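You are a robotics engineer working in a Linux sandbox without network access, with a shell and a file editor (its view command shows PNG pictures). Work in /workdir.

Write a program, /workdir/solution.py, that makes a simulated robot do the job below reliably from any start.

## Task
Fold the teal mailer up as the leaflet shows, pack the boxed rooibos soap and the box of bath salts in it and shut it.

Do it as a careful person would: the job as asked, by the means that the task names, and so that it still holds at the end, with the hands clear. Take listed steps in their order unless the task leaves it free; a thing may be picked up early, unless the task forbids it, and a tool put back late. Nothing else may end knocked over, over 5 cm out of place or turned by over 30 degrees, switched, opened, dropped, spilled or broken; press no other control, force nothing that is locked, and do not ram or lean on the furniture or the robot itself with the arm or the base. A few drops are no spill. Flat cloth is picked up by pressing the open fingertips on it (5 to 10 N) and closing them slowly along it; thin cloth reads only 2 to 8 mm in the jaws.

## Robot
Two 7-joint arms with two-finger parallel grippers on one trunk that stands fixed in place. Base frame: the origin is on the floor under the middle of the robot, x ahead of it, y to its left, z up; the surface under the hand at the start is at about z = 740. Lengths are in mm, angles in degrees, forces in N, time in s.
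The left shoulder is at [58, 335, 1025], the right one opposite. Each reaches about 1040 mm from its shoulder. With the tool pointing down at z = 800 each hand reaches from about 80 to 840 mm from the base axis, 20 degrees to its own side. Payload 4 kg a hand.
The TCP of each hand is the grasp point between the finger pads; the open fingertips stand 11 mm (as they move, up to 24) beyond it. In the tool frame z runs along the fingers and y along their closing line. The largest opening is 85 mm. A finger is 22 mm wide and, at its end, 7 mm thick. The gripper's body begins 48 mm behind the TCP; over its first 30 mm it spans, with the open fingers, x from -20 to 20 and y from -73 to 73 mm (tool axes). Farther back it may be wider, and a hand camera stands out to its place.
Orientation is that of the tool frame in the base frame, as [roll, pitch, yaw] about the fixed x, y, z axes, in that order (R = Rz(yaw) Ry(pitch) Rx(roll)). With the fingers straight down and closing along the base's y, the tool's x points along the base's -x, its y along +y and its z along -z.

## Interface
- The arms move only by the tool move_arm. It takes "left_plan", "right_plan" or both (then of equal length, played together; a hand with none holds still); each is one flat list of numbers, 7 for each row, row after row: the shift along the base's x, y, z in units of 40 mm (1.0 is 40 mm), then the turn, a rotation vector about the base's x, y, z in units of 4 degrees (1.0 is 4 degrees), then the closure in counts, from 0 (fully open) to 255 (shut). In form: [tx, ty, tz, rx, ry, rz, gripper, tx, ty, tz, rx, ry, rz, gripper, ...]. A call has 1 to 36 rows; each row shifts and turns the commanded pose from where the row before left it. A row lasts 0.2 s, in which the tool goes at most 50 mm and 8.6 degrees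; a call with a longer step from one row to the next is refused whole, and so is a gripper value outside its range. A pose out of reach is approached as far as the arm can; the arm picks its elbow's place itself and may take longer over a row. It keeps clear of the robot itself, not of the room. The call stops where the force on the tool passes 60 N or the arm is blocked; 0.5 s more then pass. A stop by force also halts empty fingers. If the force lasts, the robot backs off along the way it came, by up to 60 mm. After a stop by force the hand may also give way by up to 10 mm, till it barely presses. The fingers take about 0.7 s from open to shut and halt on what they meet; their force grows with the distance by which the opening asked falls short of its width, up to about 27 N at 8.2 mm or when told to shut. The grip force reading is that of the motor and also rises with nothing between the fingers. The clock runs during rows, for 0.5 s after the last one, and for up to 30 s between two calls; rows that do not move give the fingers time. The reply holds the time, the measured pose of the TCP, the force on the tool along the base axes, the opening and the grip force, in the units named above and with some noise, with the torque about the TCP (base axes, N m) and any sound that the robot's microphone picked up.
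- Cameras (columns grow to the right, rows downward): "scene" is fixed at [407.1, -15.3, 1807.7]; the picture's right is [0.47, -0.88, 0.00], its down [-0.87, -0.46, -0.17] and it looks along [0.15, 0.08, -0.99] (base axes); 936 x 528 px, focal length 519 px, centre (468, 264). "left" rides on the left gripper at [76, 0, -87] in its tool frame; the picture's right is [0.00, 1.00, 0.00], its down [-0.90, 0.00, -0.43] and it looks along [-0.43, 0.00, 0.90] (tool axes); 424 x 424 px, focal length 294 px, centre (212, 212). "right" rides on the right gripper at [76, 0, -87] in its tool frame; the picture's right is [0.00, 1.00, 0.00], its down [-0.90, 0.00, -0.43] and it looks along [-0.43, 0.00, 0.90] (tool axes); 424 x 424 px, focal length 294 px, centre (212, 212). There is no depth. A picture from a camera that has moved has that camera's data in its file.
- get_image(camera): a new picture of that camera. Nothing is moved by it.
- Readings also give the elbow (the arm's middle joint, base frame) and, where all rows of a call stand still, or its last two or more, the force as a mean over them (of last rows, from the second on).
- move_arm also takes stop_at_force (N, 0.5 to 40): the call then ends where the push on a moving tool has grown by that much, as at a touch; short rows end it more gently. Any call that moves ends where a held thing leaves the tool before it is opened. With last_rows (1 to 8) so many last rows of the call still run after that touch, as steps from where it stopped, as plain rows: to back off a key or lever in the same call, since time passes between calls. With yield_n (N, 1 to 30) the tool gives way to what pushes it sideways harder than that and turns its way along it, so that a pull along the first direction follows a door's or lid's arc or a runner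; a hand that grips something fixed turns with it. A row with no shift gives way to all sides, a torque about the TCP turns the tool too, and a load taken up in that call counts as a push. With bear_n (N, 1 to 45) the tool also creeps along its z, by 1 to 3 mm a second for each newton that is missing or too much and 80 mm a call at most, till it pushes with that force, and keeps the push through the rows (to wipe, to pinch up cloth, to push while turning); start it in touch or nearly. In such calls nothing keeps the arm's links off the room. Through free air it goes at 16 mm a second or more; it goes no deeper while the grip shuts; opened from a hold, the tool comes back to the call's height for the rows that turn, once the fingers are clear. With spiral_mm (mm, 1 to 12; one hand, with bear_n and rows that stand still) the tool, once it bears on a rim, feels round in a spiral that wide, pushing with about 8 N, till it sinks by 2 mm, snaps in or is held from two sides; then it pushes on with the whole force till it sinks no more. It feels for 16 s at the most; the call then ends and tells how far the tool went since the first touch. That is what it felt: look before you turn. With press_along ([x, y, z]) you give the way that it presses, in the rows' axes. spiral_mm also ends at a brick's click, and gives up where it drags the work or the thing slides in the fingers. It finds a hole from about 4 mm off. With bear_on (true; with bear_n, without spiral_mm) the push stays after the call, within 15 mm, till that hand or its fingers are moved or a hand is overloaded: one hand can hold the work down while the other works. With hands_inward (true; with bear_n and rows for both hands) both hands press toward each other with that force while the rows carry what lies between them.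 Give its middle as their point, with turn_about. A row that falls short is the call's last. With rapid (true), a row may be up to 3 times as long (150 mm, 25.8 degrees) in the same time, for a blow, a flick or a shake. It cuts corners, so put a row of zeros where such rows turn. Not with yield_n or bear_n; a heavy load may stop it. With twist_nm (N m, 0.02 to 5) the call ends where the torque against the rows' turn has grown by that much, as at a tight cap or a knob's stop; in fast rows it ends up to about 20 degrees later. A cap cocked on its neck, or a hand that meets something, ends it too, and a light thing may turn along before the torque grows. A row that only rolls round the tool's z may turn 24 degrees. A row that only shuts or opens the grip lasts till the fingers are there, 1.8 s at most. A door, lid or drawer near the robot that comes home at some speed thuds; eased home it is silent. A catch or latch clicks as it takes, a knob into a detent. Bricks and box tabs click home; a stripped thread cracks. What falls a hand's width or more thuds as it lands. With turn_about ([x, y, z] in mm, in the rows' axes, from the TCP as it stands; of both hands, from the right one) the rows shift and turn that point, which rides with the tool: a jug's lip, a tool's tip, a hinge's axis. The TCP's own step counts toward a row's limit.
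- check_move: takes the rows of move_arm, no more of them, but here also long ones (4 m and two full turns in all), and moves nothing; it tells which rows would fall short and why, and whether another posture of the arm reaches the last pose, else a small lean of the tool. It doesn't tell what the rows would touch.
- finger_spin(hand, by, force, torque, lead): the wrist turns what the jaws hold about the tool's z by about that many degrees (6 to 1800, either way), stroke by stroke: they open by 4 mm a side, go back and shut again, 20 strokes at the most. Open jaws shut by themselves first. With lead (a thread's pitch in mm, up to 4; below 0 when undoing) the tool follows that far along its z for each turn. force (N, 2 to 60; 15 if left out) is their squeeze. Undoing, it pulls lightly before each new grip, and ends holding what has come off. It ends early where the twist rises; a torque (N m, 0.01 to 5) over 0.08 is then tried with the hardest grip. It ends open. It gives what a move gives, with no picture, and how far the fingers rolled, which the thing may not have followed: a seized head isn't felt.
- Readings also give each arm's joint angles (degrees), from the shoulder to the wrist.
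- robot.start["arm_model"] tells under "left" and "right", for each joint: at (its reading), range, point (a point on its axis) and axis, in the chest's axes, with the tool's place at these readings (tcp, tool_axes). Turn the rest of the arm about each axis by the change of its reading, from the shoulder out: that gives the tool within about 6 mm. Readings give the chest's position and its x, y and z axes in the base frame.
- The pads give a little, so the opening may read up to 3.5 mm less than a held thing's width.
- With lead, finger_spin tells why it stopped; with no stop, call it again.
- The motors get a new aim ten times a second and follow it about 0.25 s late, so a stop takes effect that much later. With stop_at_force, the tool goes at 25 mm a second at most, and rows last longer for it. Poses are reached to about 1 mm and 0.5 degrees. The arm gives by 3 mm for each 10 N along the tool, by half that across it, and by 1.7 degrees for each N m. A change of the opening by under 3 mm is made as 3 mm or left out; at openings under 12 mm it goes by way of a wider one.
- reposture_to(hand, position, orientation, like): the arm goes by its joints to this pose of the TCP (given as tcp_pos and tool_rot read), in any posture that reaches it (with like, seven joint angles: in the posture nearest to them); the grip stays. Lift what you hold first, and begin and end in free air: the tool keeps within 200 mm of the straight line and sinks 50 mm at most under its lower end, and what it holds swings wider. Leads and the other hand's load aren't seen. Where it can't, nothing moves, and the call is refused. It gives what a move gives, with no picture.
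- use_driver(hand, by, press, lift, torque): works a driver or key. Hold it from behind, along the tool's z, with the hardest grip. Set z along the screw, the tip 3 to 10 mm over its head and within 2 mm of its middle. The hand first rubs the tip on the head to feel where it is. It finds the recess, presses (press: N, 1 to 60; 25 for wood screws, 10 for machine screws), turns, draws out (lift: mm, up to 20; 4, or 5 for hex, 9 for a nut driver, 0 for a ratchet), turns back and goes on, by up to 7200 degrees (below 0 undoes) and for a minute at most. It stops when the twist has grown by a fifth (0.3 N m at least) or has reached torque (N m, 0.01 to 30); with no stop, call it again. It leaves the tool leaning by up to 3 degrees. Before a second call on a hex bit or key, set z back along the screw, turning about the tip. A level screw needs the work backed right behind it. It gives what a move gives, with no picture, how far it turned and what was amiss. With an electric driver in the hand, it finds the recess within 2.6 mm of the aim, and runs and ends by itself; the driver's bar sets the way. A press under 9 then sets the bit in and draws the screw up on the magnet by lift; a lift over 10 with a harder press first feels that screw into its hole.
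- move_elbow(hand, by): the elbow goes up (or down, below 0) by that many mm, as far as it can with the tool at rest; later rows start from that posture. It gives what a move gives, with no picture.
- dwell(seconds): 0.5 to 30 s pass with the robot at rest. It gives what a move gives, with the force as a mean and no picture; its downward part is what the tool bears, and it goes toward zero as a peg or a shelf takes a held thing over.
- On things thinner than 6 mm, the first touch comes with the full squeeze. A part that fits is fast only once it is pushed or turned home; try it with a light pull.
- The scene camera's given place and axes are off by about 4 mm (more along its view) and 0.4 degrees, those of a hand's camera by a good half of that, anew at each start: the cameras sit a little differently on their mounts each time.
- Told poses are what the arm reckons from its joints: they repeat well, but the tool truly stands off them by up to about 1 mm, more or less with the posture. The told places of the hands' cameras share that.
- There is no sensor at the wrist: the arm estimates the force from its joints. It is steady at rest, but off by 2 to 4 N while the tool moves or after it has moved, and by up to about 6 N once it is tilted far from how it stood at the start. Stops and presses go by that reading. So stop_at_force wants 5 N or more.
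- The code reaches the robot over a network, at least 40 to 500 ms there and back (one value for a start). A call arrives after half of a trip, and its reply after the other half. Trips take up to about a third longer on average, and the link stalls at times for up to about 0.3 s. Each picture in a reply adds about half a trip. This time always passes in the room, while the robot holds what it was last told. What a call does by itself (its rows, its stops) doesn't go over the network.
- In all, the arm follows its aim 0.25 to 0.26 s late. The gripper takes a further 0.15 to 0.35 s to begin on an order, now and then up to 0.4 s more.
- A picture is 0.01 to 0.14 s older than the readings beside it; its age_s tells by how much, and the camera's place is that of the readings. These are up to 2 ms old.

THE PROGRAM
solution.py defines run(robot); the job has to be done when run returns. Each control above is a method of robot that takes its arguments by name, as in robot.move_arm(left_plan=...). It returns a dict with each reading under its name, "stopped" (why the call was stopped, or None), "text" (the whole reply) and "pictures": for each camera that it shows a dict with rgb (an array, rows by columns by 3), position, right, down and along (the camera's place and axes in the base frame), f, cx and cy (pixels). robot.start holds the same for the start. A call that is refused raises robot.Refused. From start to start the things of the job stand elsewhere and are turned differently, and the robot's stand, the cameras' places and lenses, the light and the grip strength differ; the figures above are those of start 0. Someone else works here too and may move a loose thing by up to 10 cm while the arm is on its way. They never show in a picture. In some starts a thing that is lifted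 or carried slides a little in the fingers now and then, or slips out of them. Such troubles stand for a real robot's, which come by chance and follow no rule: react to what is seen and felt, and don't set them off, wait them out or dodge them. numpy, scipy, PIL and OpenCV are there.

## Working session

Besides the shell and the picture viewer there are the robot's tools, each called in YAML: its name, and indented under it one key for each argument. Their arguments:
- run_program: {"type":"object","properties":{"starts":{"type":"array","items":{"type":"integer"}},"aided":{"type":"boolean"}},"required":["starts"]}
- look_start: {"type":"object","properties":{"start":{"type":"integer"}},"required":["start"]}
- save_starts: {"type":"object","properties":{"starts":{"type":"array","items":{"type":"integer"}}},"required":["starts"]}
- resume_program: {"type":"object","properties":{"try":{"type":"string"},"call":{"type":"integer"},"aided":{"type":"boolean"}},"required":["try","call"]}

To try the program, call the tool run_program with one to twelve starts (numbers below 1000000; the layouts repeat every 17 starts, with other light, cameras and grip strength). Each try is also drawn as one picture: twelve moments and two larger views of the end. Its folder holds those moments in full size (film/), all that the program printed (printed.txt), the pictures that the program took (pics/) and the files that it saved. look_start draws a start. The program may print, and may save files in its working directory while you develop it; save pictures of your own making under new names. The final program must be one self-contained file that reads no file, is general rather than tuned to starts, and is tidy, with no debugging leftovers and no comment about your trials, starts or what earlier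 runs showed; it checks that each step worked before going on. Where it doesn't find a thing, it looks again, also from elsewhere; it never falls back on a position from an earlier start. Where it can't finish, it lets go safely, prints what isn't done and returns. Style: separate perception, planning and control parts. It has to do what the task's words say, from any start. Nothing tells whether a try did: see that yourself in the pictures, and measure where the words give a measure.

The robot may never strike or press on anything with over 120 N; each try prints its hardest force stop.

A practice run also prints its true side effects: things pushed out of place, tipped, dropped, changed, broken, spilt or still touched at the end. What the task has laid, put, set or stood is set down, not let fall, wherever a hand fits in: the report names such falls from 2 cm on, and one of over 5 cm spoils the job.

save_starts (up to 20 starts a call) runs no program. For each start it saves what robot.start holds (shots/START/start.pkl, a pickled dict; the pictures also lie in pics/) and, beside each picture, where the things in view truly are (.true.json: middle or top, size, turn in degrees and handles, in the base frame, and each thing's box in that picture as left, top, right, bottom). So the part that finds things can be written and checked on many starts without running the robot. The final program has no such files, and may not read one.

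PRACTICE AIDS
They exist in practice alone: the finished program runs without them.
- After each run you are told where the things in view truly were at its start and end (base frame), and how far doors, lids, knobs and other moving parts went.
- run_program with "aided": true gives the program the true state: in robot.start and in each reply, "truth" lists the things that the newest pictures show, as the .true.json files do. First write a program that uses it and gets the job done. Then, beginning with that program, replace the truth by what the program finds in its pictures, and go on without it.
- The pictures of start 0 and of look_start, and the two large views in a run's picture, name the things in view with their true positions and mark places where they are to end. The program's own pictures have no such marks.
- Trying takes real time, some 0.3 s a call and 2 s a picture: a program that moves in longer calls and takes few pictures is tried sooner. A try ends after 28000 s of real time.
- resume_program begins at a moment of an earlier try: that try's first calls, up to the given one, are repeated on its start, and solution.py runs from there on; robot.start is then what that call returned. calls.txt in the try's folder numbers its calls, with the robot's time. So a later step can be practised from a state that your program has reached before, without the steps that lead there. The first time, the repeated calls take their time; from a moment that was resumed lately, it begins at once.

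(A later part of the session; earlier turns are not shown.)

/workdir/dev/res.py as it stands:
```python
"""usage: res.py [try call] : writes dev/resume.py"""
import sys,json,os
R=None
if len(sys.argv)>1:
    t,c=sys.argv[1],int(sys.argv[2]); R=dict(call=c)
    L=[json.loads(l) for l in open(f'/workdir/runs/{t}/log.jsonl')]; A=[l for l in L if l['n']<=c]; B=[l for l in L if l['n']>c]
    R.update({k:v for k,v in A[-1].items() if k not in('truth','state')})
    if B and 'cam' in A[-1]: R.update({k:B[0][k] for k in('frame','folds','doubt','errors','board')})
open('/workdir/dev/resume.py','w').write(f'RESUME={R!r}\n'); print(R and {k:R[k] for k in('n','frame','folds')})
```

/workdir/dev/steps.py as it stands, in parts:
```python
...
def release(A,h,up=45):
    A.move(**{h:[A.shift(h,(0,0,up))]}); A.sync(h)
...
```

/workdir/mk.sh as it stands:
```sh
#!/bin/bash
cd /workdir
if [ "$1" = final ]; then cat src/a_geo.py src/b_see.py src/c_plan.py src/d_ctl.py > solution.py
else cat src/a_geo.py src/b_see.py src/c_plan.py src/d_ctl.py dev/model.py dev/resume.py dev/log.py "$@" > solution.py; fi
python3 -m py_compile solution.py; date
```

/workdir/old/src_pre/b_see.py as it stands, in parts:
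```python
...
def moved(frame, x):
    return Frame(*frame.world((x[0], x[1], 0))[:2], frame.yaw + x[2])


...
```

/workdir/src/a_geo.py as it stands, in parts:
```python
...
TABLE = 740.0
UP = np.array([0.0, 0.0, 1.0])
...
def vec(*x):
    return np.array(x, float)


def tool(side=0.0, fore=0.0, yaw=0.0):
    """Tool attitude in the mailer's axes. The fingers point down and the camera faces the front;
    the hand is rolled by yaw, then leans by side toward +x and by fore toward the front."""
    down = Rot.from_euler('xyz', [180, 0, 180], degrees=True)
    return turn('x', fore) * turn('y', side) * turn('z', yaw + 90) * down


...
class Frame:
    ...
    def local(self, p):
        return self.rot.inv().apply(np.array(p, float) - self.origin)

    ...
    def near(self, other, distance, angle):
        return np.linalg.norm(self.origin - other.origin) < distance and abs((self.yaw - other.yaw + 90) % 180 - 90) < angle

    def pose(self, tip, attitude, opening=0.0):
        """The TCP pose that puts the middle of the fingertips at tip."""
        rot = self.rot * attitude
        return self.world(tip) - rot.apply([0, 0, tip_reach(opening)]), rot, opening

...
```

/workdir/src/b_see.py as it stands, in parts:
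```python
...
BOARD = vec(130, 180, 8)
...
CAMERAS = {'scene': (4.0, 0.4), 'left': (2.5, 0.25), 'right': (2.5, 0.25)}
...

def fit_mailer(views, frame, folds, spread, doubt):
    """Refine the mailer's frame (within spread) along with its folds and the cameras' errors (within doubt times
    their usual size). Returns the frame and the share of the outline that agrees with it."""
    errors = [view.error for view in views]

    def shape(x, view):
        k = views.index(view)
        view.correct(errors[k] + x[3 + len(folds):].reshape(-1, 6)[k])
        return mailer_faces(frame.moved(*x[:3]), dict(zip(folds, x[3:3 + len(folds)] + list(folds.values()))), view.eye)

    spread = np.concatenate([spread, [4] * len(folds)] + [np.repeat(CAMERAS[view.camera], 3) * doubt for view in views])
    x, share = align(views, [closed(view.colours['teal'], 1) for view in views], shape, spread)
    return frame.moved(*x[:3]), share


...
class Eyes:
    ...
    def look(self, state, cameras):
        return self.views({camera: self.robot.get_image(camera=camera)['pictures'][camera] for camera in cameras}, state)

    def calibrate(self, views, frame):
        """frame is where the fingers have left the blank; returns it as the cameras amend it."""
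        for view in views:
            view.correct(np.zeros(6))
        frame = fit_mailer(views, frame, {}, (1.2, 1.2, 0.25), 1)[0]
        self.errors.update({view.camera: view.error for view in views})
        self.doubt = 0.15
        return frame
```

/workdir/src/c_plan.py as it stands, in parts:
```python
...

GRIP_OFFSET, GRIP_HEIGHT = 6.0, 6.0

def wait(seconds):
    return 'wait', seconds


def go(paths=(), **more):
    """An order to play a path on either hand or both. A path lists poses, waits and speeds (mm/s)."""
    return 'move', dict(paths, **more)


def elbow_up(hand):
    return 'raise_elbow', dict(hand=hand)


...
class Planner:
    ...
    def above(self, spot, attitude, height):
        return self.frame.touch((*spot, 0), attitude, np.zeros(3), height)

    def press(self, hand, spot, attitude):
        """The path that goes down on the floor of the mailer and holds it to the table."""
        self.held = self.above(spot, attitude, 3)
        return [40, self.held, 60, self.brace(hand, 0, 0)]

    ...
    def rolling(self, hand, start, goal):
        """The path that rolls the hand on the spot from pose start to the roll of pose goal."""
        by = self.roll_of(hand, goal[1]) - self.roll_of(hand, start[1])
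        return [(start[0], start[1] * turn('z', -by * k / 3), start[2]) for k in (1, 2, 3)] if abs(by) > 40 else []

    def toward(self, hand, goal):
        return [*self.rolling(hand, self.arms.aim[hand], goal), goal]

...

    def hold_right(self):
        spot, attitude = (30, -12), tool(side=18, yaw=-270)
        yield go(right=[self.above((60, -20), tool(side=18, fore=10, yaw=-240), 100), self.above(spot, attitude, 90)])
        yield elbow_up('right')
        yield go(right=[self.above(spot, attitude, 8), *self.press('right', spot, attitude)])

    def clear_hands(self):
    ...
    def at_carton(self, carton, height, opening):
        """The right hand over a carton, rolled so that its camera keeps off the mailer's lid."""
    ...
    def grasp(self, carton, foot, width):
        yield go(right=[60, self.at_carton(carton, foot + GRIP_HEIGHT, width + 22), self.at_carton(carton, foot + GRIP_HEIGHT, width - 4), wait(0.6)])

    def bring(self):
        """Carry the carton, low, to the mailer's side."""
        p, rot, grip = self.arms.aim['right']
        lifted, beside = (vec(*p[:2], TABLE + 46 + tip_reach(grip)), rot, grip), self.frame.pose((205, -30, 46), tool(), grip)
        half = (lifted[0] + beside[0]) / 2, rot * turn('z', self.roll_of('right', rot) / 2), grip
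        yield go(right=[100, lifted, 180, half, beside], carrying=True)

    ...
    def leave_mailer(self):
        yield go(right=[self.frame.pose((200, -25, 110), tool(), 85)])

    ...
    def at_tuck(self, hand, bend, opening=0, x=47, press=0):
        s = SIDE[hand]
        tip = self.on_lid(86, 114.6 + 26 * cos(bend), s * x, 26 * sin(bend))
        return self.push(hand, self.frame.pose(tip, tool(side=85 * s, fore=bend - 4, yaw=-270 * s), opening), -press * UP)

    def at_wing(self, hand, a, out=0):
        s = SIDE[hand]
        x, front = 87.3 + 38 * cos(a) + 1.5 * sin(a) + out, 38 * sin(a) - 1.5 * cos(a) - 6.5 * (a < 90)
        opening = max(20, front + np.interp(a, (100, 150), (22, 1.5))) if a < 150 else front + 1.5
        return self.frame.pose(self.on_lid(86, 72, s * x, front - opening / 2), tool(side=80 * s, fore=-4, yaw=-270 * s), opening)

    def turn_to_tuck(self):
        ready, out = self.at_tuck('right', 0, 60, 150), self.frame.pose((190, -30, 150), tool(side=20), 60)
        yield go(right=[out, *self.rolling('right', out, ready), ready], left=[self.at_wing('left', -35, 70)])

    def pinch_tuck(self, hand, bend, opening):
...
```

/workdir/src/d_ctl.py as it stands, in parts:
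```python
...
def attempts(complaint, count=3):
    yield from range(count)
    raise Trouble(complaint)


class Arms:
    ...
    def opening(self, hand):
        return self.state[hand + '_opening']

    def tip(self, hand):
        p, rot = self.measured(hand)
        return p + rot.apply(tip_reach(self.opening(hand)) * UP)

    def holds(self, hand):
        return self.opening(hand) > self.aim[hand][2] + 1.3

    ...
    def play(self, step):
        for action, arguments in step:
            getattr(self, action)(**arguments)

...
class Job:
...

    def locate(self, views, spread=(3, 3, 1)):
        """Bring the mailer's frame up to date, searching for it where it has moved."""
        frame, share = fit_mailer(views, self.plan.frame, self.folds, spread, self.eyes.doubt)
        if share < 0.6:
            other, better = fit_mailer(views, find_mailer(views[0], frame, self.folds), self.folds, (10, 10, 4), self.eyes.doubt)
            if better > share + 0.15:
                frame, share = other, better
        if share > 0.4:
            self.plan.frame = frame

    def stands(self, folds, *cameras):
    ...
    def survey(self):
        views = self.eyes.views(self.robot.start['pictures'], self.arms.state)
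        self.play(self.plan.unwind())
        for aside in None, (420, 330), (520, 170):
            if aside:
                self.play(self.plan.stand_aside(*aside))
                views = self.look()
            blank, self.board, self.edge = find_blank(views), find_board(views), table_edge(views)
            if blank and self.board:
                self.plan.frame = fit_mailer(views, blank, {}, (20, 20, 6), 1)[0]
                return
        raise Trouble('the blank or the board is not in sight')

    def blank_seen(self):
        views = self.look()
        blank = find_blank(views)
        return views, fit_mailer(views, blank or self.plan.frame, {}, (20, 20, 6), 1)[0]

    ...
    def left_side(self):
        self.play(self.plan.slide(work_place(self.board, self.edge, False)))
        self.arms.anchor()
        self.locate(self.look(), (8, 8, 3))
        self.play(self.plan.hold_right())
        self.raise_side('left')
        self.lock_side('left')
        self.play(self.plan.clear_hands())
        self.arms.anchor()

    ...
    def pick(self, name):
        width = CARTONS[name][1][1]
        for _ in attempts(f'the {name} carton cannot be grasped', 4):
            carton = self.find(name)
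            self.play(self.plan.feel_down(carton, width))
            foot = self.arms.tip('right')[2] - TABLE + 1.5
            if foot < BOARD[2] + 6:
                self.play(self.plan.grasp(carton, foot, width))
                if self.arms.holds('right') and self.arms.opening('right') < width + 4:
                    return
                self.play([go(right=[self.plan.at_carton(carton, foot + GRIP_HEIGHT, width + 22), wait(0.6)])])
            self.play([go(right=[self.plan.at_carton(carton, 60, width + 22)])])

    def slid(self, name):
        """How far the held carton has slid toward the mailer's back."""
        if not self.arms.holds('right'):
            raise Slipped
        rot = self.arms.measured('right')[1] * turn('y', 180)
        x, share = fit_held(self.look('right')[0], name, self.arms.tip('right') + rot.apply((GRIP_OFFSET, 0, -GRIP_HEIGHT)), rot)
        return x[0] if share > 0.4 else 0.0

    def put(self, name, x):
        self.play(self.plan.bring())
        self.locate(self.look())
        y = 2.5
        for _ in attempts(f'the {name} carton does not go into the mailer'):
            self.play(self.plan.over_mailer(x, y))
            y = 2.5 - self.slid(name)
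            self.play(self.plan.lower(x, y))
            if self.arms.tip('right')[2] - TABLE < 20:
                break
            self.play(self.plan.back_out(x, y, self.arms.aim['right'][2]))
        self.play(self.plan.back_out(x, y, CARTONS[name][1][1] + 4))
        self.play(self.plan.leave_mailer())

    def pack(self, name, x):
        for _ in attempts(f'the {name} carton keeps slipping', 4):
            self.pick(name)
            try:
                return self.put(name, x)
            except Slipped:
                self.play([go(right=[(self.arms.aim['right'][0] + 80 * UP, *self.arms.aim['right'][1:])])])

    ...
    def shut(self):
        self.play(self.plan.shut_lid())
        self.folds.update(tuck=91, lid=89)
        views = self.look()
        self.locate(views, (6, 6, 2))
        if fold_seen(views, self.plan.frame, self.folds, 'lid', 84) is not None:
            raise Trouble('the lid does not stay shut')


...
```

```bash
cd /workdir && for r in 054_start2 054_start10; do echo $r; awk '/^step slide/{p=1} p' runs/$r/printed.txt | grep -E "^step|^   #|reposture" | sed -E 's/ e \[[^]]*\]//; s/ t=[0-9.]+//' | cut -c1-130 | head -75; done
```

```text
054_start2
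step slide #62
   #63 l [-140.6  -19.7  100.2] F [-0.4 -0.9 -0.5] w 0.0 [ 17  32  38 107 -25  50 -56]
   #63 r [96.6 24.  31.8] F [ 0.6 -1.1 -1.1] w 9.7 [ 97  76  72  86 -56  36 -27]
   #64 l [-280.5   -2.2  129.7] F [-1.5 -2.4 -0.4] w 84.8 [ 12  37  37  93 -26  58 -57]
   #64 r [ 97.2 -21.2  95.1] F [-0.1 -0.8 -0.4] w 25.6 [ 96  58  68 107 -61  23  -3]
step hold_right #67
   #68 r [ 32.  -13.7  93.2] F [1.7 0.1 1.7] w 0.0 [ 61  61  63  72 -71  77 -86]
   #69 r [ 31.9 -13.3  93.6] F [-0.4  0.4 -0.7] w 0.0 [  42   49   16   71  -33   56 -104]
   #70 r [ 31.9 -12.9   5.7] F [ 0.8 -2.4 32.2] w 0.0 [ 40  55  12  76 -37  44 -97]
step crease_side #70
   #71 l [-251.6   -2.8   -0.2] F [-0.6 -2.2  5.9] w 0.0 [ 12  49  31  96 -33  45 -57]
   #72 l [-211.8   -2.6   54.4] F [-9.9  0.5  9.5] w 0.0 [ 35  48  46  94 -23  50 -76]
   #72 r [ 31.9 -13.    5.7] F [ 5.2 -0.6 30.9] w 0.0 [ 40  55  12  76 -37  44 -98]
   #73 l [-261.5   -2.4   39.8] F [-1.  -2.   1.1] w 0.0 [ 19  46  38  95 -28  48 -62]
   #73 r [ 31.9 -12.9   5.8] F [-0.2 -1.4 32. ] w 0.0 [ 40  55  12  76 -38  44 -96]
step pinch_side #73
   #74 l [-192.4  -27.8   33.4] F [ 3.7 -3.2  2. ] w 3.2 [-33  54 -13  92 -32  57  45]
step raise_side #74
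   #75 l [-166.6  -26.3   41.9] F [-0.3 -1.   0. ] w 4.3 [20 41 17 98 -5 43 -4]
   #76 l [-96.4 -28.  110.4] F [-2.2 -1.5 -8.3] w 2.8 [ 35  39  22  89   1  59 -17]
   #77 l [-156.   -27.6  136.2] F [ 0.5 -1.9  1.5] w 50.4 [  9  31  12  94 -13  56   8]
step roll_side #79
   #80 l [-108.7    7.2   71.4] F [ 2.1 -0.9  3.9] w 80.4 [-59  72 -60 118 -30   3  79]
   #81 l [-79.9  18.6  61. ] F [ 1.1 -2.8  1.7] w 47.2 [-44  64 -62 128 -32 -31  62]
   #82 l [-96.6  27.1  35.9] F [-0.6 -3.1 14.4] w 10.4 [-18  58 -54 128 -50 -61  52]
step press_side #82
   #83 l [-97.4  25.9  17.6] F [-1.   0.9 53. ] w 9.9 [-17  61 -52 128 -48 -63  50]
step leave_side #83
   #84 l [-95.7  25.4  29.9] F [ 3.5 -2.1 -1.1] w 25.2 [-18  59 -54 128 -50 -61  52]
step clear_hands #84
   #85 l [-281.2  -19.7  219.6] F [ 0.8 -2.3  0.3] w 0.0 [ -74   63  -97   97 -133  -65  161]
   #85 r [201.8 -22.1 129.7] F [-1.5  0.4 -1.4] w 0.0 [ 24  37   3  83 -13  56 -34]
   reposture
   #86 l [-300.6   20.4  200. ] F [ 1.1 -1.8  1.9] w 0.0 [-52  60 -42  59 -11  90 -68]
step look_down #86
   #87 r [235.    7.1 197.4] F [-1.5  0.6 -1.2] w 77.6 [ -5  57 -72  67  53  89 123]
step over_carton #88
   #89 r [200.1 -25.6 115. ] F [-2.2 -0.3  0.2] w 85.3 [35 42 12 80 -9 59 38]
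step feel_down #90
   #91 r [201.9 -29.7  32.7] F [-0.4 -0.3 -0.1] w 74.3 [ 34  48  10  85 -10  49  38]
   #92 r [201.6 -29.4   7.6] F [-1.1 -0.4  1.6] w 74.3 [ 34  50  10  85 -10  45  38]
step grasp #92
   #93 r [200.  -27.2  15.6] F [ 0.5  0.6 -1.3] w 51.9 [ 34  49  10  84 -10  48  38]
step bring #93
   #94 r [205.1 -30.   46.6] F [-0.2  0.9 -1.3] w 51.9 [ 15  48 -23  84  21  52 137]
step over_mailer #97
   #98 r [-28.9  -3.9  85.3] F [-1.4 -1.5  0.5] w 51.9 [ 38  66 -22  35  18  78 131]
step lower #99
   #100 r [-29.7  -5.   12.3] F [-0.5  0.7  3.3] w 51.9 [ 37  70 -22  40  19  70 130]
step back_out #100
   #101 r [-29.6  -4.   99.5] F [-0.5 -1.5 -0.1] w 56.4 [ 38  66 -23  33  18  81 131]
step leave_mailer #101
   #102 r [200.2 -24.8 109.1] F [-1.4 -0.3 -2. ] w 85.3 [ 15  45 -25  78  20  61 137]
step look_down #102
   #103 r [234.    7.9 200. ] F [-0.4  0.2 -2.7] w 85.3 [ 11  42 -27  67  18  75 144]
step over_carton #104
   #105 r [248.6  54.5 115.1] F [ 0.7  0.2 -0.7] w 85.3 [ 46  58  58  67 -47  78  67]
step feel_down #106
   #107 r [251.6  49.   32.7] F [-1.1  0.8  0.9] w 68.5 [ 46  63  55  72 -51  70  69]
   #108 r [251.3  49.4   7.8] F [-0.3 -1.8  1.8] w 68.5 [ 45  65  53  73 -52  67  70]
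step grasp #108
   #109 r [251.9  48.7  15.9] F [-0.4  0.9  0.7] w 45.6 [ 46  63  54  73 -51  67  70]
step bring #109
   #110 r [205.  -30.3  45.2] F [-0.4  0.5  0. ] w 45.6 [ 41  47  22  84 -20  53 168]
step over_mailer #113
   #114 r [31.8 -4.9 83.8] F [-0.8 -0.6 -2.1] w 45.6 [ 48  62  21  41 -16  81 145]
054_start10
step slide #61
   #62 l [-139.8  -17.8   99.8] F [-0.4  2.4  1. ] w 0.0 [ 32  29  44 114 -28  47 -62]
   #62 r [95.8 25.  32.7] F [ 0.8  1.3 -4. ] w 9.7 [  26   76  -70   99  112   92 -126]
   #63 l [-279.9   -0.6  129.7] F [-1.1  1.3  0.7] w 85.3 [ 16  39  42  93 -29  60 -56]
   #63 r [ 95.5 -21.   95.8] F [ 1.   0.8 -4.9] w 25.6 [  16   68  -75  105  108   91 -121]
step hold_right #66
   #67 r [ 30.5 -13.2  94.1] F [-2.   1.2 -2.6] w 0.0 [   4   81  -96   72   78   81 -166]
   #68 r [ 30.7 -13.1  94.3] F [-0.8  1.  -1.5] w 0.0 [  25   48  -18   73   -2   49 -123]
   #69 r [ 30.6 -12.4   5.7] F [ 0.9 -0.3 29.9] w 0.0 [  25   55  -16   78   -3   36 -120]
step crease_side #69
   #70 l [-251.1   -1.1   -0.5] F [-0.9  1.5  2.9] w 0.0 [ 17  49  36  99 -39  45 -52]
   #71 l [-206.1   -4.    49.6] F [-3.   0.3  1.5] w 0.0 [ 39  49  49  97 -27  50 -74]
   #71 r [ 30.9 -12.4   5.6] F [ 4.7  1.5 28.3] w 0.0 [  26   55  -16   78   -3   36 -120]
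   #72 l [-261.    -0.9   39.8] F [-1.5  1.9  0.7] w 0.0 [ 23  46  42  98 -32  48 -60]
   #72 r [ 30.9 -12.5   5.7] F [-1.7  2.4 28.6] w 0.0 [  25   55  -16   79   -3   36 -120]
step pinch_side #72
   #73 l [-192.1  -25.8   32. ] F [-1.2  2.  -3.5] w 2.9 [-29  52  -9  95 -37  57  49]
step raise_side #73
   #74 l [-165.   -25.8   40.7] F [ 3.4 -1.   0.2] w 3.2 [ 26  41  22 100  -8  43  -3]
   #75 l [-95.9 -26.6 110.6] F [-3.1  1.4 -6.9] w 3.2 [ 40  39  29  91  -4  59 -15]
   #76 l [-155.9  -26.1  134.9] F [-2.2  1.3 -0.2] w 50.4 [ 15  30  19  97 -17  55  10]
step roll_side #78
   #79 l [-107.2    8.8   70.6] F [-6.   1.9 -3.8] w 80.3 [-60  73 -61 120 -41   0  89]
   #80 l [-78.5  20.6  60.8] F [-2.7 -0.1 -1. ] w 47.5 [-45  68 -66 131 -35 -37  66]
   #81 l [-94.7  28.4  30. ] F [0.4 3.8 3.6] w 11.9 [-18  62 -58 130 -51 -67  53]
step press_side #81
   #82 l [-96.4  26.5  16.1] F [-1.4  3.6 48.6] w 10.1 [-18  64 -58 129 -50 -68  53]
step leave_side #82
   #83 l [-95.4  27.6  29.4] F [-2.5  1.3 -3.4] w 25.2 [-19  62 -59 130 -52 -67  54]
step clear_hands #83
   #84 l [-280.4  -17.   219.4] F [-1.7  1.2 -4.1] w 0.0 [ -74   67 -103  100 -128  -69  155]
   #84 r [200.8 -20.7 130.9] F [-0.9  0.  -0.7] w 0.0 [  2  41 -35  86  16  55 -57]
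   reposture
   #85 l [-300.5   20.6  199.9] F [-2.4  1.4 -3.2] w 0.0 [-53  58 -43  64 -11  87 -68]
step look_down #85
   #86 r [434.  -28.5 201.1] F [-0.6  1.1 -2.7] w 85.0 [-37  62 -95  88  62  95 126]
step over_carton #87
   #88 r [425.   14.9 117.1] F [-2.   0.4 -1.5] w 85.0 [-14  41 -28  87  22  58  74]
step feel_down #89
   #90 r [423.2  15.8  34.3] F [-0.7 -0.5 -1.3] w 74.2 [-11  48 -25  90  25  48  70]
   #91 r [423.2  16.8   7.7] F [-0.8 -0.1  0.9] w 74.2 [-10  50 -23  91  26  44  68]
step grasp #91
   #92 r [421.5  16.6  16. ] F [-0.7  0.3 -2.3] w 51.8 [-11  49 -24  91  25  46  69]
step bring #92
   #93 r [204.7 -29.7  46.3] F [-1.9  0.9 -2.6] w 51.8 [  4  53 -45  87  42  58 121]
step over_mailer #96
   #97 r [-30.4  -4.2  84.9] F [ 0.   1.3 -1.7] w 51.8 [ 31  66 -44  42  38  78 122]
step lower #98
   #99 r [-29.9  -2.8  12.6] F [ 0.5 -0.2 -1.5] w 51.8 [ 30  71 -44  46  41  71 120]
step back_out #99
   #100 r [-30.1  -2.5  98.9] F [-0.5 -0.4  0.1] w 56.5 [ 31  66 -45  41  38  80 122]
step leave_mailer #100
   #101 r [199.6 -25.4 109.6] F [-1.5  0.7 -1. ] w 85.3 [  4  49 -47  83  37  64 124]
step look_down #101
   #102 r [432.  -29.3 199.3] F [-0.8  0.2 -2.7] w 85.3 [-30  37 -54  89  31  70 150]
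step over_carton #103
   #104 r [425.8 -77.3 114.4] F [-0.8 -0.2 -0.9] w 85.3 [  8  28   6 107  -4  45  95]
step feel_down #105
   #106 r [425.1 -74.9  32.8] F [-0.  -0.2 -1.5] w 68.4 [  7  36   4 111  -5  33  94]
   #107 r [425.7 -74.6   7.8] F [-0.2  2.2 -0.3] w 68.4 [  8  40   5 111  -7  29  96]
step grasp #107
   #108 r [425.1 -75.2  15.2] F [-1.1 -0.3 -0.9] w 45.7 [  8  38   6 111  -7  32  95]
step bring #108
   #109 r [205.4 -31.2  45.5] F [-0.7  0.5 -3.2] w 45.7 [ 19  45 -17  88  16  49 140]
step over_mailer #112
   #113 r [32.4 -4.4 84.5] F [-0.8  0.1 -0.5] w 45.7 [ 38  60 -15  48  16  77 131]
```

```bash
cd /workdir && python3 - <<'EOF'
import re
def sub(f,a,b):
    s=open(f).read(); assert s.count(a)==1,(f,a,s.count(a)); open(f,'w').write(s.replace(a,b))
B='src/b_see.py'; P='src/c_plan.py'; C='src/d_ctl.py'
sub(B,'''def fit_mailer(views, frame, folds, spread, doubt):
    """Refine the mailer's frame (within spread) along with its folds and the cameras' errors (within doubt times
    their usual size). Returns the frame and the share of the outline that agrees with it."""''','''def fit_mailer(views, frame, folds, spread, doubt=1.0):
    """Refine the mailer's frame (within spread) along with its folds and the cameras' errors (the scene camera's
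    within doubt times their usual size). Returns the frame and the share of the outline that agrees with it."""''')
sub(B,'''    spread = np.concatenate([spread, [4] * len(folds)] + [np.repeat(CAMERAS[view.camera], 3) * doubt for view in views])
''','''    loose = [1 if angle == 90 or name == 'lid' else 4 for name, angle in folds.items()]
    spread = np.concatenate([spread, loose] + [np.repeat(CAMERAS[view.camera], 3) * (doubt if view.camera == 'scene' else 1) for view in views])
''')
sub(B,"fit_mailer(views, frame, {}, (1.2, 1.2, 0.25), 1)[0]","fit_mailer(views, frame, {}, (1.2, 1.2, 0.25))[0]")
sub(B,"self.doubt = 0.15","self.doubt = 0.07")
sub(C,"fit_mailer(views, blank, {}, (20, 20, 6), 1)[0]","fit_mailer(views, blank, {}, (20, 20, 6))[0]")
sub(C,"fit_mailer(views, blank or self.plan.frame, {}, (20, 20, 6), 1)[0]","fit_mailer(views, blank or self.plan.frame, {}, (20, 20, 6))[0]")
sub(P,'''    def hold_right(self):
        spot, attitude = (30, -12), tool(side=18, yaw=-270)
        yield go(right=[self.above((60, -20), tool(side=18, fore=10, yaw=-240), 100), self.above(spot, attitude, 90)])
        yield elbow_up('right')
        yield go(right=[self.above(spot, attitude, 8), *self.press('right', spot, attitude)])
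''','''    def at_front(self, z, opening):
        return self.frame.pose((14, -59, z), tool(side=18, yaw=-270), opening)

    def pinch_front(self):
        """Pinching the front wall draws the light mailer to the middle of the fingers, and straight."""
        yield go(right=self.toward('right', self.at_front(100, 44)))
        yield elbow_up('right')
        yield go(right=[120, *[self.at_front(32, opening) for opening in (44, 30, 16, 0)], wait(0.8)])

    def leave_front(self):
        yield go(right=[self.at_front(32, 24), wait(0.8), 120, self.at_front(95, 24)])

    def hold_right(self):
        spot, attitude = (30, -12), tool(side=18, yaw=-270)
        yield go(right=[self.above(spot, attitude, 90), wait(0.4), self.above(spot, attitude, 8), *self.press('right', spot, attitude)])
''')
sub(P,'''        ready, out = self.at_tuck('right', 0, 60, 150), self.frame.pose((190, -30, 150), tool(side=20), 60)
        yield go(right=[out, *self.rolling('right', out, ready), ready], left=[self.at_wing('left', -35, 70)])
''','''        out = self.frame.pose((150, -50, 150), tool(side=30, yaw=-270), 60)
        yield go(right=[out, self.at_tuck('right', 0, 60, 160)], left=[self.at_wing('left', -35, 70)])
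''')
sub(P,'''    def bring(self):''','''    def release(self, carton, height, width):
        """Open the fingers where they are and lift them off a carton that they have not taken."""
        opened_at = self.at_carton(carton, height, width + 22)
        yield go(right=[opened_at, wait(0.6), self.at_carton(carton, 60, width + 22)])

    def lift_empty(self):
        p, rot, _ = self.arms.aim['right']
        yield go(right=[(vec(*p[:2], TABLE + 150), rot, self.arms.aim['right'][2])])

    def bring(self):''')
sub(C,'''    def locate(self, views, spread=(3, 3, 1)):
        """Bring the mailer's frame up to date, searching for it where it has moved."""
        frame, share = fit_mailer(views, self.plan.frame, self.folds, spread, self.eyes.doubt)
''','''    def locate(self, views, trusted=True):
        """Bring the mailer's frame up to date, searching for it where it has moved. A trusted frame stands
        unless the pictures clearly differ from it, since the hands know it better than the cameras."""
        frame, share = fit_mailer(views, self.plan.frame, self.folds, (8, 8, 3), self.eyes.doubt)
''')
sub(C,'''        if share > 0.4:
            self.plan.frame = frame
''','''        slack = (9, 3) if 'right top' in self.folds else (3.5, 1.2)
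        if share > 0.4 and not (trusted and frame.near(self.plan.frame, *slack)):
            self.plan.frame = frame

    def centre(self, trusted):
        for _ in attempts('the front wall is not where it is seen'):
            self.locate(self.look(), trusted)
            self.play(self.plan.pinch_front())
            found, wall = self.arms.holds('right'), self.plan.frame.local(self.arms.tip('right'))[1]
            self.play(self.plan.leave_front())
            if found:
                self.plan.frame = self.plan.frame.moved(0, wall + 59, 0)
                return
            self.play(self.plan.leave_mailer())
            trusted = False
''')
sub(C,'''        self.locate(self.look(), (8, 8, 3))
        self.play(self.plan.hold_right())''','''        self.centre(trusted=False)
        self.play(self.plan.hold_right())''')
sub(C,'''            foot = self.arms.tip('right')[2] - TABLE + 1.5
            if foot < BOARD[2] + 6:
                self.play(self.plan.grasp(carton, foot, width))
                if self.arms.holds('right') and self.arms.opening('right') < width + 4:
                    return
                self.play([go(right=[self.plan.at_carton(carton, foot + GRIP_HEIGHT, width + 22), wait(0.6)])])
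            self.play([go(right=[self.plan.at_carton(carton, 60, width + 22)])])
''','''            foot = self.arms.tip('right')[2] - TABLE + 0.5
            if foot < BOARD[2] + 6:
                self.play(self.plan.grasp(carton, foot, width))
                if self.arms.holds('right') and self.arms.opening('right') < width + 4:
                    return
            self.play(self.plan.release(carton, foot + GRIP_HEIGHT, width))
''')
sub(C,"        return x[0] if share > 0.4 else 0.0","        return x[0] if share > 0.4 and abs(x[0]) > 3 else 0.0")
sub(C,"        y = 2.5\n","        y = 4.0\n")
sub(C,"y = 2.5 - self.slid(name)","y = 4.0 - self.slid(name)")
sub(C,"self.play([go(right=[(self.arms.aim['right'][0] + 80 * UP, *self.arms.aim['right'][1:])])])","self.play(self.plan.lift_empty())")
sub(C,'''        self.locate(self.look())
        self.play(self.plan.turn_to_tuck())''','''        self.centre(trusted=True)
        self.play(self.plan.turn_to_tuck())''')
sub(C,"self.locate(views, (6, 6, 2))","self.locate(views, trusted=False)")
sub(P,"GRIP_OFFSET, GRIP_HEIGHT = 6.0, 6.0","GRIP_OFFSET, GRIP_HEIGHT = 6.0, 6.5")
EOF
cat dev/fake.py; python3 dev/res.py; ./mk.sh
```

```text
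"""usage: fake.py start cx cy [yaw] : runs solution.py on a kinematic stand-in and reports reach and joint margins"""
import sys,pickle,json,numpy as np
from scipy.spatial.transform import Rotation as Rot
exec(open('/workdir/dev/kin.py').read())
class Fake:
    class Refused(Exception): pass
    def __init__(s,k):
        s.start=pickle.load(open(f'/workdir/shots/{k}/start.pkl','rb')); s.K={h:Kin(s.start,h) for h in('left','right')}
        s.q={h:np.array(s.start[h+'_joint angles']) for h in s.K}; s.t=0; s.w={h:85 for h in s.K}
        s.P={h:(np.array(s.start[h+'_tcp_pos']),Rot.from_euler('xyz',s.start[h+'_tool_rot'],degrees=True)) for h in s.K}
    def state(s):
        r=dict(stopped=None,text='click',time_s=round(s.t,1))
        for h in s.K:
            r.update({h+'_tcp_pos':s.P[h][0],h+'_tool_rot':s.P[h][1].as_euler('xyz',degrees=True),h+'_opening':s.w[h],h+'_contact_force':np.zeros(3),h+'_joint angles':s.q[h],h+'_finger_force':0,h+'_elbow':s.K[h].fk(s.q[h])[2][3]})
        return r
    def move_arm(s,**k):
        import traceback
        n=0
        for h in s.K:
            if h+'_plan' not in k: continue
            rows=np.array(k[h+'_plan']).reshape(-1,7); n=len(rows); worst=0; marg=np.full(7,999.)
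            for r in rows:
                assert np.linalg.norm(r[:3])*40<=50.01 and np.linalg.norm(r[3:6])*4<=24
                s.P[h]=(s.P[h][0]+r[:3]*40,Rot.from_rotvec(np.radians(r[3:6]*4))*s.P[h][1]); s.w[h]=(255-r[6])/3+(3 if r[6]==255 else 4 if round(r[6]) in(111,129) else 0)
                if np.abs(r[:6]).max()>0:
                    s.q[h],e,_=s.K[h].ik(*s.P[h],s.q[h],it=20,null=0.05); worst=max(worst,e)
                marg=np.minimum(marg,np.minimum(s.q[h]-s.K[h].lim[:,0],s.K[h].lim[:,1]-s.q[h]))
            import os
            if worst>1 or marg.min()<12 or STEP[0] in os.environ.get('V','').split():
                print(f'  !! {STEP[0]} {h} short {worst:.0f} margin J{marg.argmin()+1}={marg.min():.0f}',np.round(s.q[h]).astype(int))
        s.t+=n*0.2+0.8
        return s.state()
    def reposture_to(s,hand,position,orientation,like):
        s.P[hand]=(np.array(position),Rot.from_euler('xyz',orientation,degrees=True)); s.q[hand],e,_=s.K[hand].ik(*s.P[hand],like); return s.state()
    def move_elbow(s,hand,by):
        K=s.K[hand]; q=s.q[hand]
        for i in range(150):
            x,Q,P,A=K.fk(q); J=np.vstack([np.cross(A,x-P).T/300,A.T]); n=np.linalg.svd(J)[2][-1]
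            g=(K.fk(q+n)[2][3,2]-K.fk(q-n)[2][3,2])
            if abs(g)<0.1: break
            q=K.ik(*s.P[hand],q+2*n*np.sign(g),it=3)[0]
        s.q[hand]=q; return dict(s.state(),**{hand+'_elbow':np.round(K.fk(q)[2][3])})
    def dwell(s,seconds): s.t+=seconds; return s.state()
    def get_image(s,camera): return dict(pictures={camera:s.start['pictures'][camera]})
STEP=['']
def trial(k,tweak=None):
    g={}; exec(''.join(open(f'/workdir/src/{n}.py').read() for n in('a_geo','b_see','c_plan','d_ctl')),g); R=Fake(k); T={}
    for c in('scene','left','right'):
        for t in json.load(open(f'/workdir/shots/{k}/pics/000_{c}.true.json'))['things']: T[t['name']]=t
    N={'soap':'boxed rooibos soap','salts':'box of bath salts'}; J=[]
    init=g['Job'].__init__
    def i(s,r): init(s,r); J.append(s)
    g['Job'].__init__=i
    play=g['Arms'].play
    def p(s,step): STEP[0]=getattr(step,'__name__','-'); return play(s,step)
    g['Arms'].play=p
    fb=g['find_blank']; g['find_blank']=lambda v:fb(v) if J[0].plan.frame is g['SQUARE'] else J[0].plan.frame
    g['Eyes'].look=lambda s,state,cams:[type('V',(),dict(camera=c,error=np.zeros(6),correct=lambda *a:0))() for c in cams]
    g['fit_mailer']=lambda v,f,*a:(f,1); g['fold_seen']=lambda *a:None
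    g['find_carton']=lambda v,n,a:g['Frame'](*T[N[n]]['centre'][:2],T[N[n]]['yaw']); g['fit_carton']=lambda v,n,f,foot:(f,1); g['fit_held']=lambda *a:(np.zeros(3),1)
    if tweak: tweak(g,T)
    g['run'](R); print(k,'time',round(R.t))
if __name__=='__main__':
    for k in sys.argv[1:]: trial(int(k))
None
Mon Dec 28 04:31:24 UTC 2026
```

```bash
cd /workdir && sed -i 's/self.frame.pose((150, -50, 150), tool(side=30, yaw=-270), 60)/self.frame.pose((190, -40, 150), tool(side=25, yaw=-270), 60)/' src/c_plan.py && python3 dev/fake.py 0 2 2>&1 | tail -30; ./mk.sh
```

```text
  !! pinch_front right short 173 margin J6=0 [   6   68  -78   80   63   65 -171]
  !! roll_side left short 0 margin J4=12 [ -6  49 -35 131 -43 -49  35]
  !! clear_hands left short 0 margin J4=8 [-59  28 -40 100 -17  52  38]
The mailer is folded, packed and shut.
0 time 349
  !! raise_side right short 0 margin J6=10 [ 50  73 -37  16  43 107 -59]
  !! pinch_front right short 192 margin J6=0 [   8   67  -76   78   62   64 -171]
  !! roll_side left short 0 margin J4=12 [ -7  49 -34 132 -42 -49  35]
  !! clear_hands left short 0 margin J4=8 [-61  29 -41  99 -15  53  37]
The mailer is folded, packed and shut.
2 time 353
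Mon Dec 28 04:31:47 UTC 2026
```

```bash
cd /workdir && python3 - <<'EOF'
def sub(f,a,b):
    s=open(f).read(); assert s.count(a)==1,(f,a,s.count(a)); open(f,'w').write(s.replace(a,b))
B='src/b_see.py'; P='src/c_plan.py'; C='src/d_ctl.py'
sub(P,'''        yield go(right=self.toward('right', self.at_front(100, 44)))
        yield elbow_up('right')
        yield go(right=[120, *[self.at_front(32, opening) for opening in (44, 30, 16, 0)], wait(0.8)])
''','''        yield go(right=self.toward('right', self.frame.pose((100, -45, 100), tool(side=10, yaw=-200), 44)))
        yield elbow_up('right')
        yield go(right=[self.at_front(100, 44), wait(0.4), 120, *[self.at_front(32, opening) for opening in (44, 30, 16, 0)], wait(0.8)])
''')
sub(P,'''        yield go(right=[self.above(spot, attitude, 90), wait(0.4), self.above(spot, attitude, 8), *self.press('right', spot, attitude)])
''','''        yield go(right=[self.above(spot, attitude, 90)])
        yield elbow_up('right')
        yield go(right=[self.above(spot, attitude, 8), *self.press('right', spot, attitude)])
''')
EOF
python3 dev/fake.py 0 2 10 2>&1 | tail -30; ./mk.sh
```

```text
  !! roll_side left short 0 margin J4=12 [ -6  49 -35 131 -43 -49  35]
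  !! clear_hands left short 0 margin J4=8 [-59  28 -40 100 -17  52  38]
The mailer is folded, packed and shut.
0 time 352
  !! raise_side right short 0 margin J6=10 [ 50  73 -37  16  43 107 -59]
  !! roll_side left short 0 margin J4=12 [ -7  49 -34 132 -42 -49  35]
  !! clear_hands left short 0 margin J4=8 [-61  29 -41  99 -15  53  37]
The mailer is folded, packed and shut.
2 time 356
  !! front_wall left short 0 margin J4=11 [-24  29 -54 134  42  36 117]
  !! front_wall left short 0 margin J4=10 [ -6  40 -38 134  63  26  95]
  !! front_wall left short 0 margin J4=11 [-13  36 -47 128  49  35 110]
  !! front_wall left short 0 margin J4=10 [-36  49 -54 119  36  30 143]
  !! roll_side right short 0 margin J4=8 [  -9   81  -69  128  160   55 -136]
  !! roll_side left short 0 margin J4=12 [ -6  49 -35 131 -43 -49  35]
  !! clear_hands left short 0 margin J4=8 [-59  28 -40  99 -17  52  38]
The mailer is folded, packed and shut.
10 time 355
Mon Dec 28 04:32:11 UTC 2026
```

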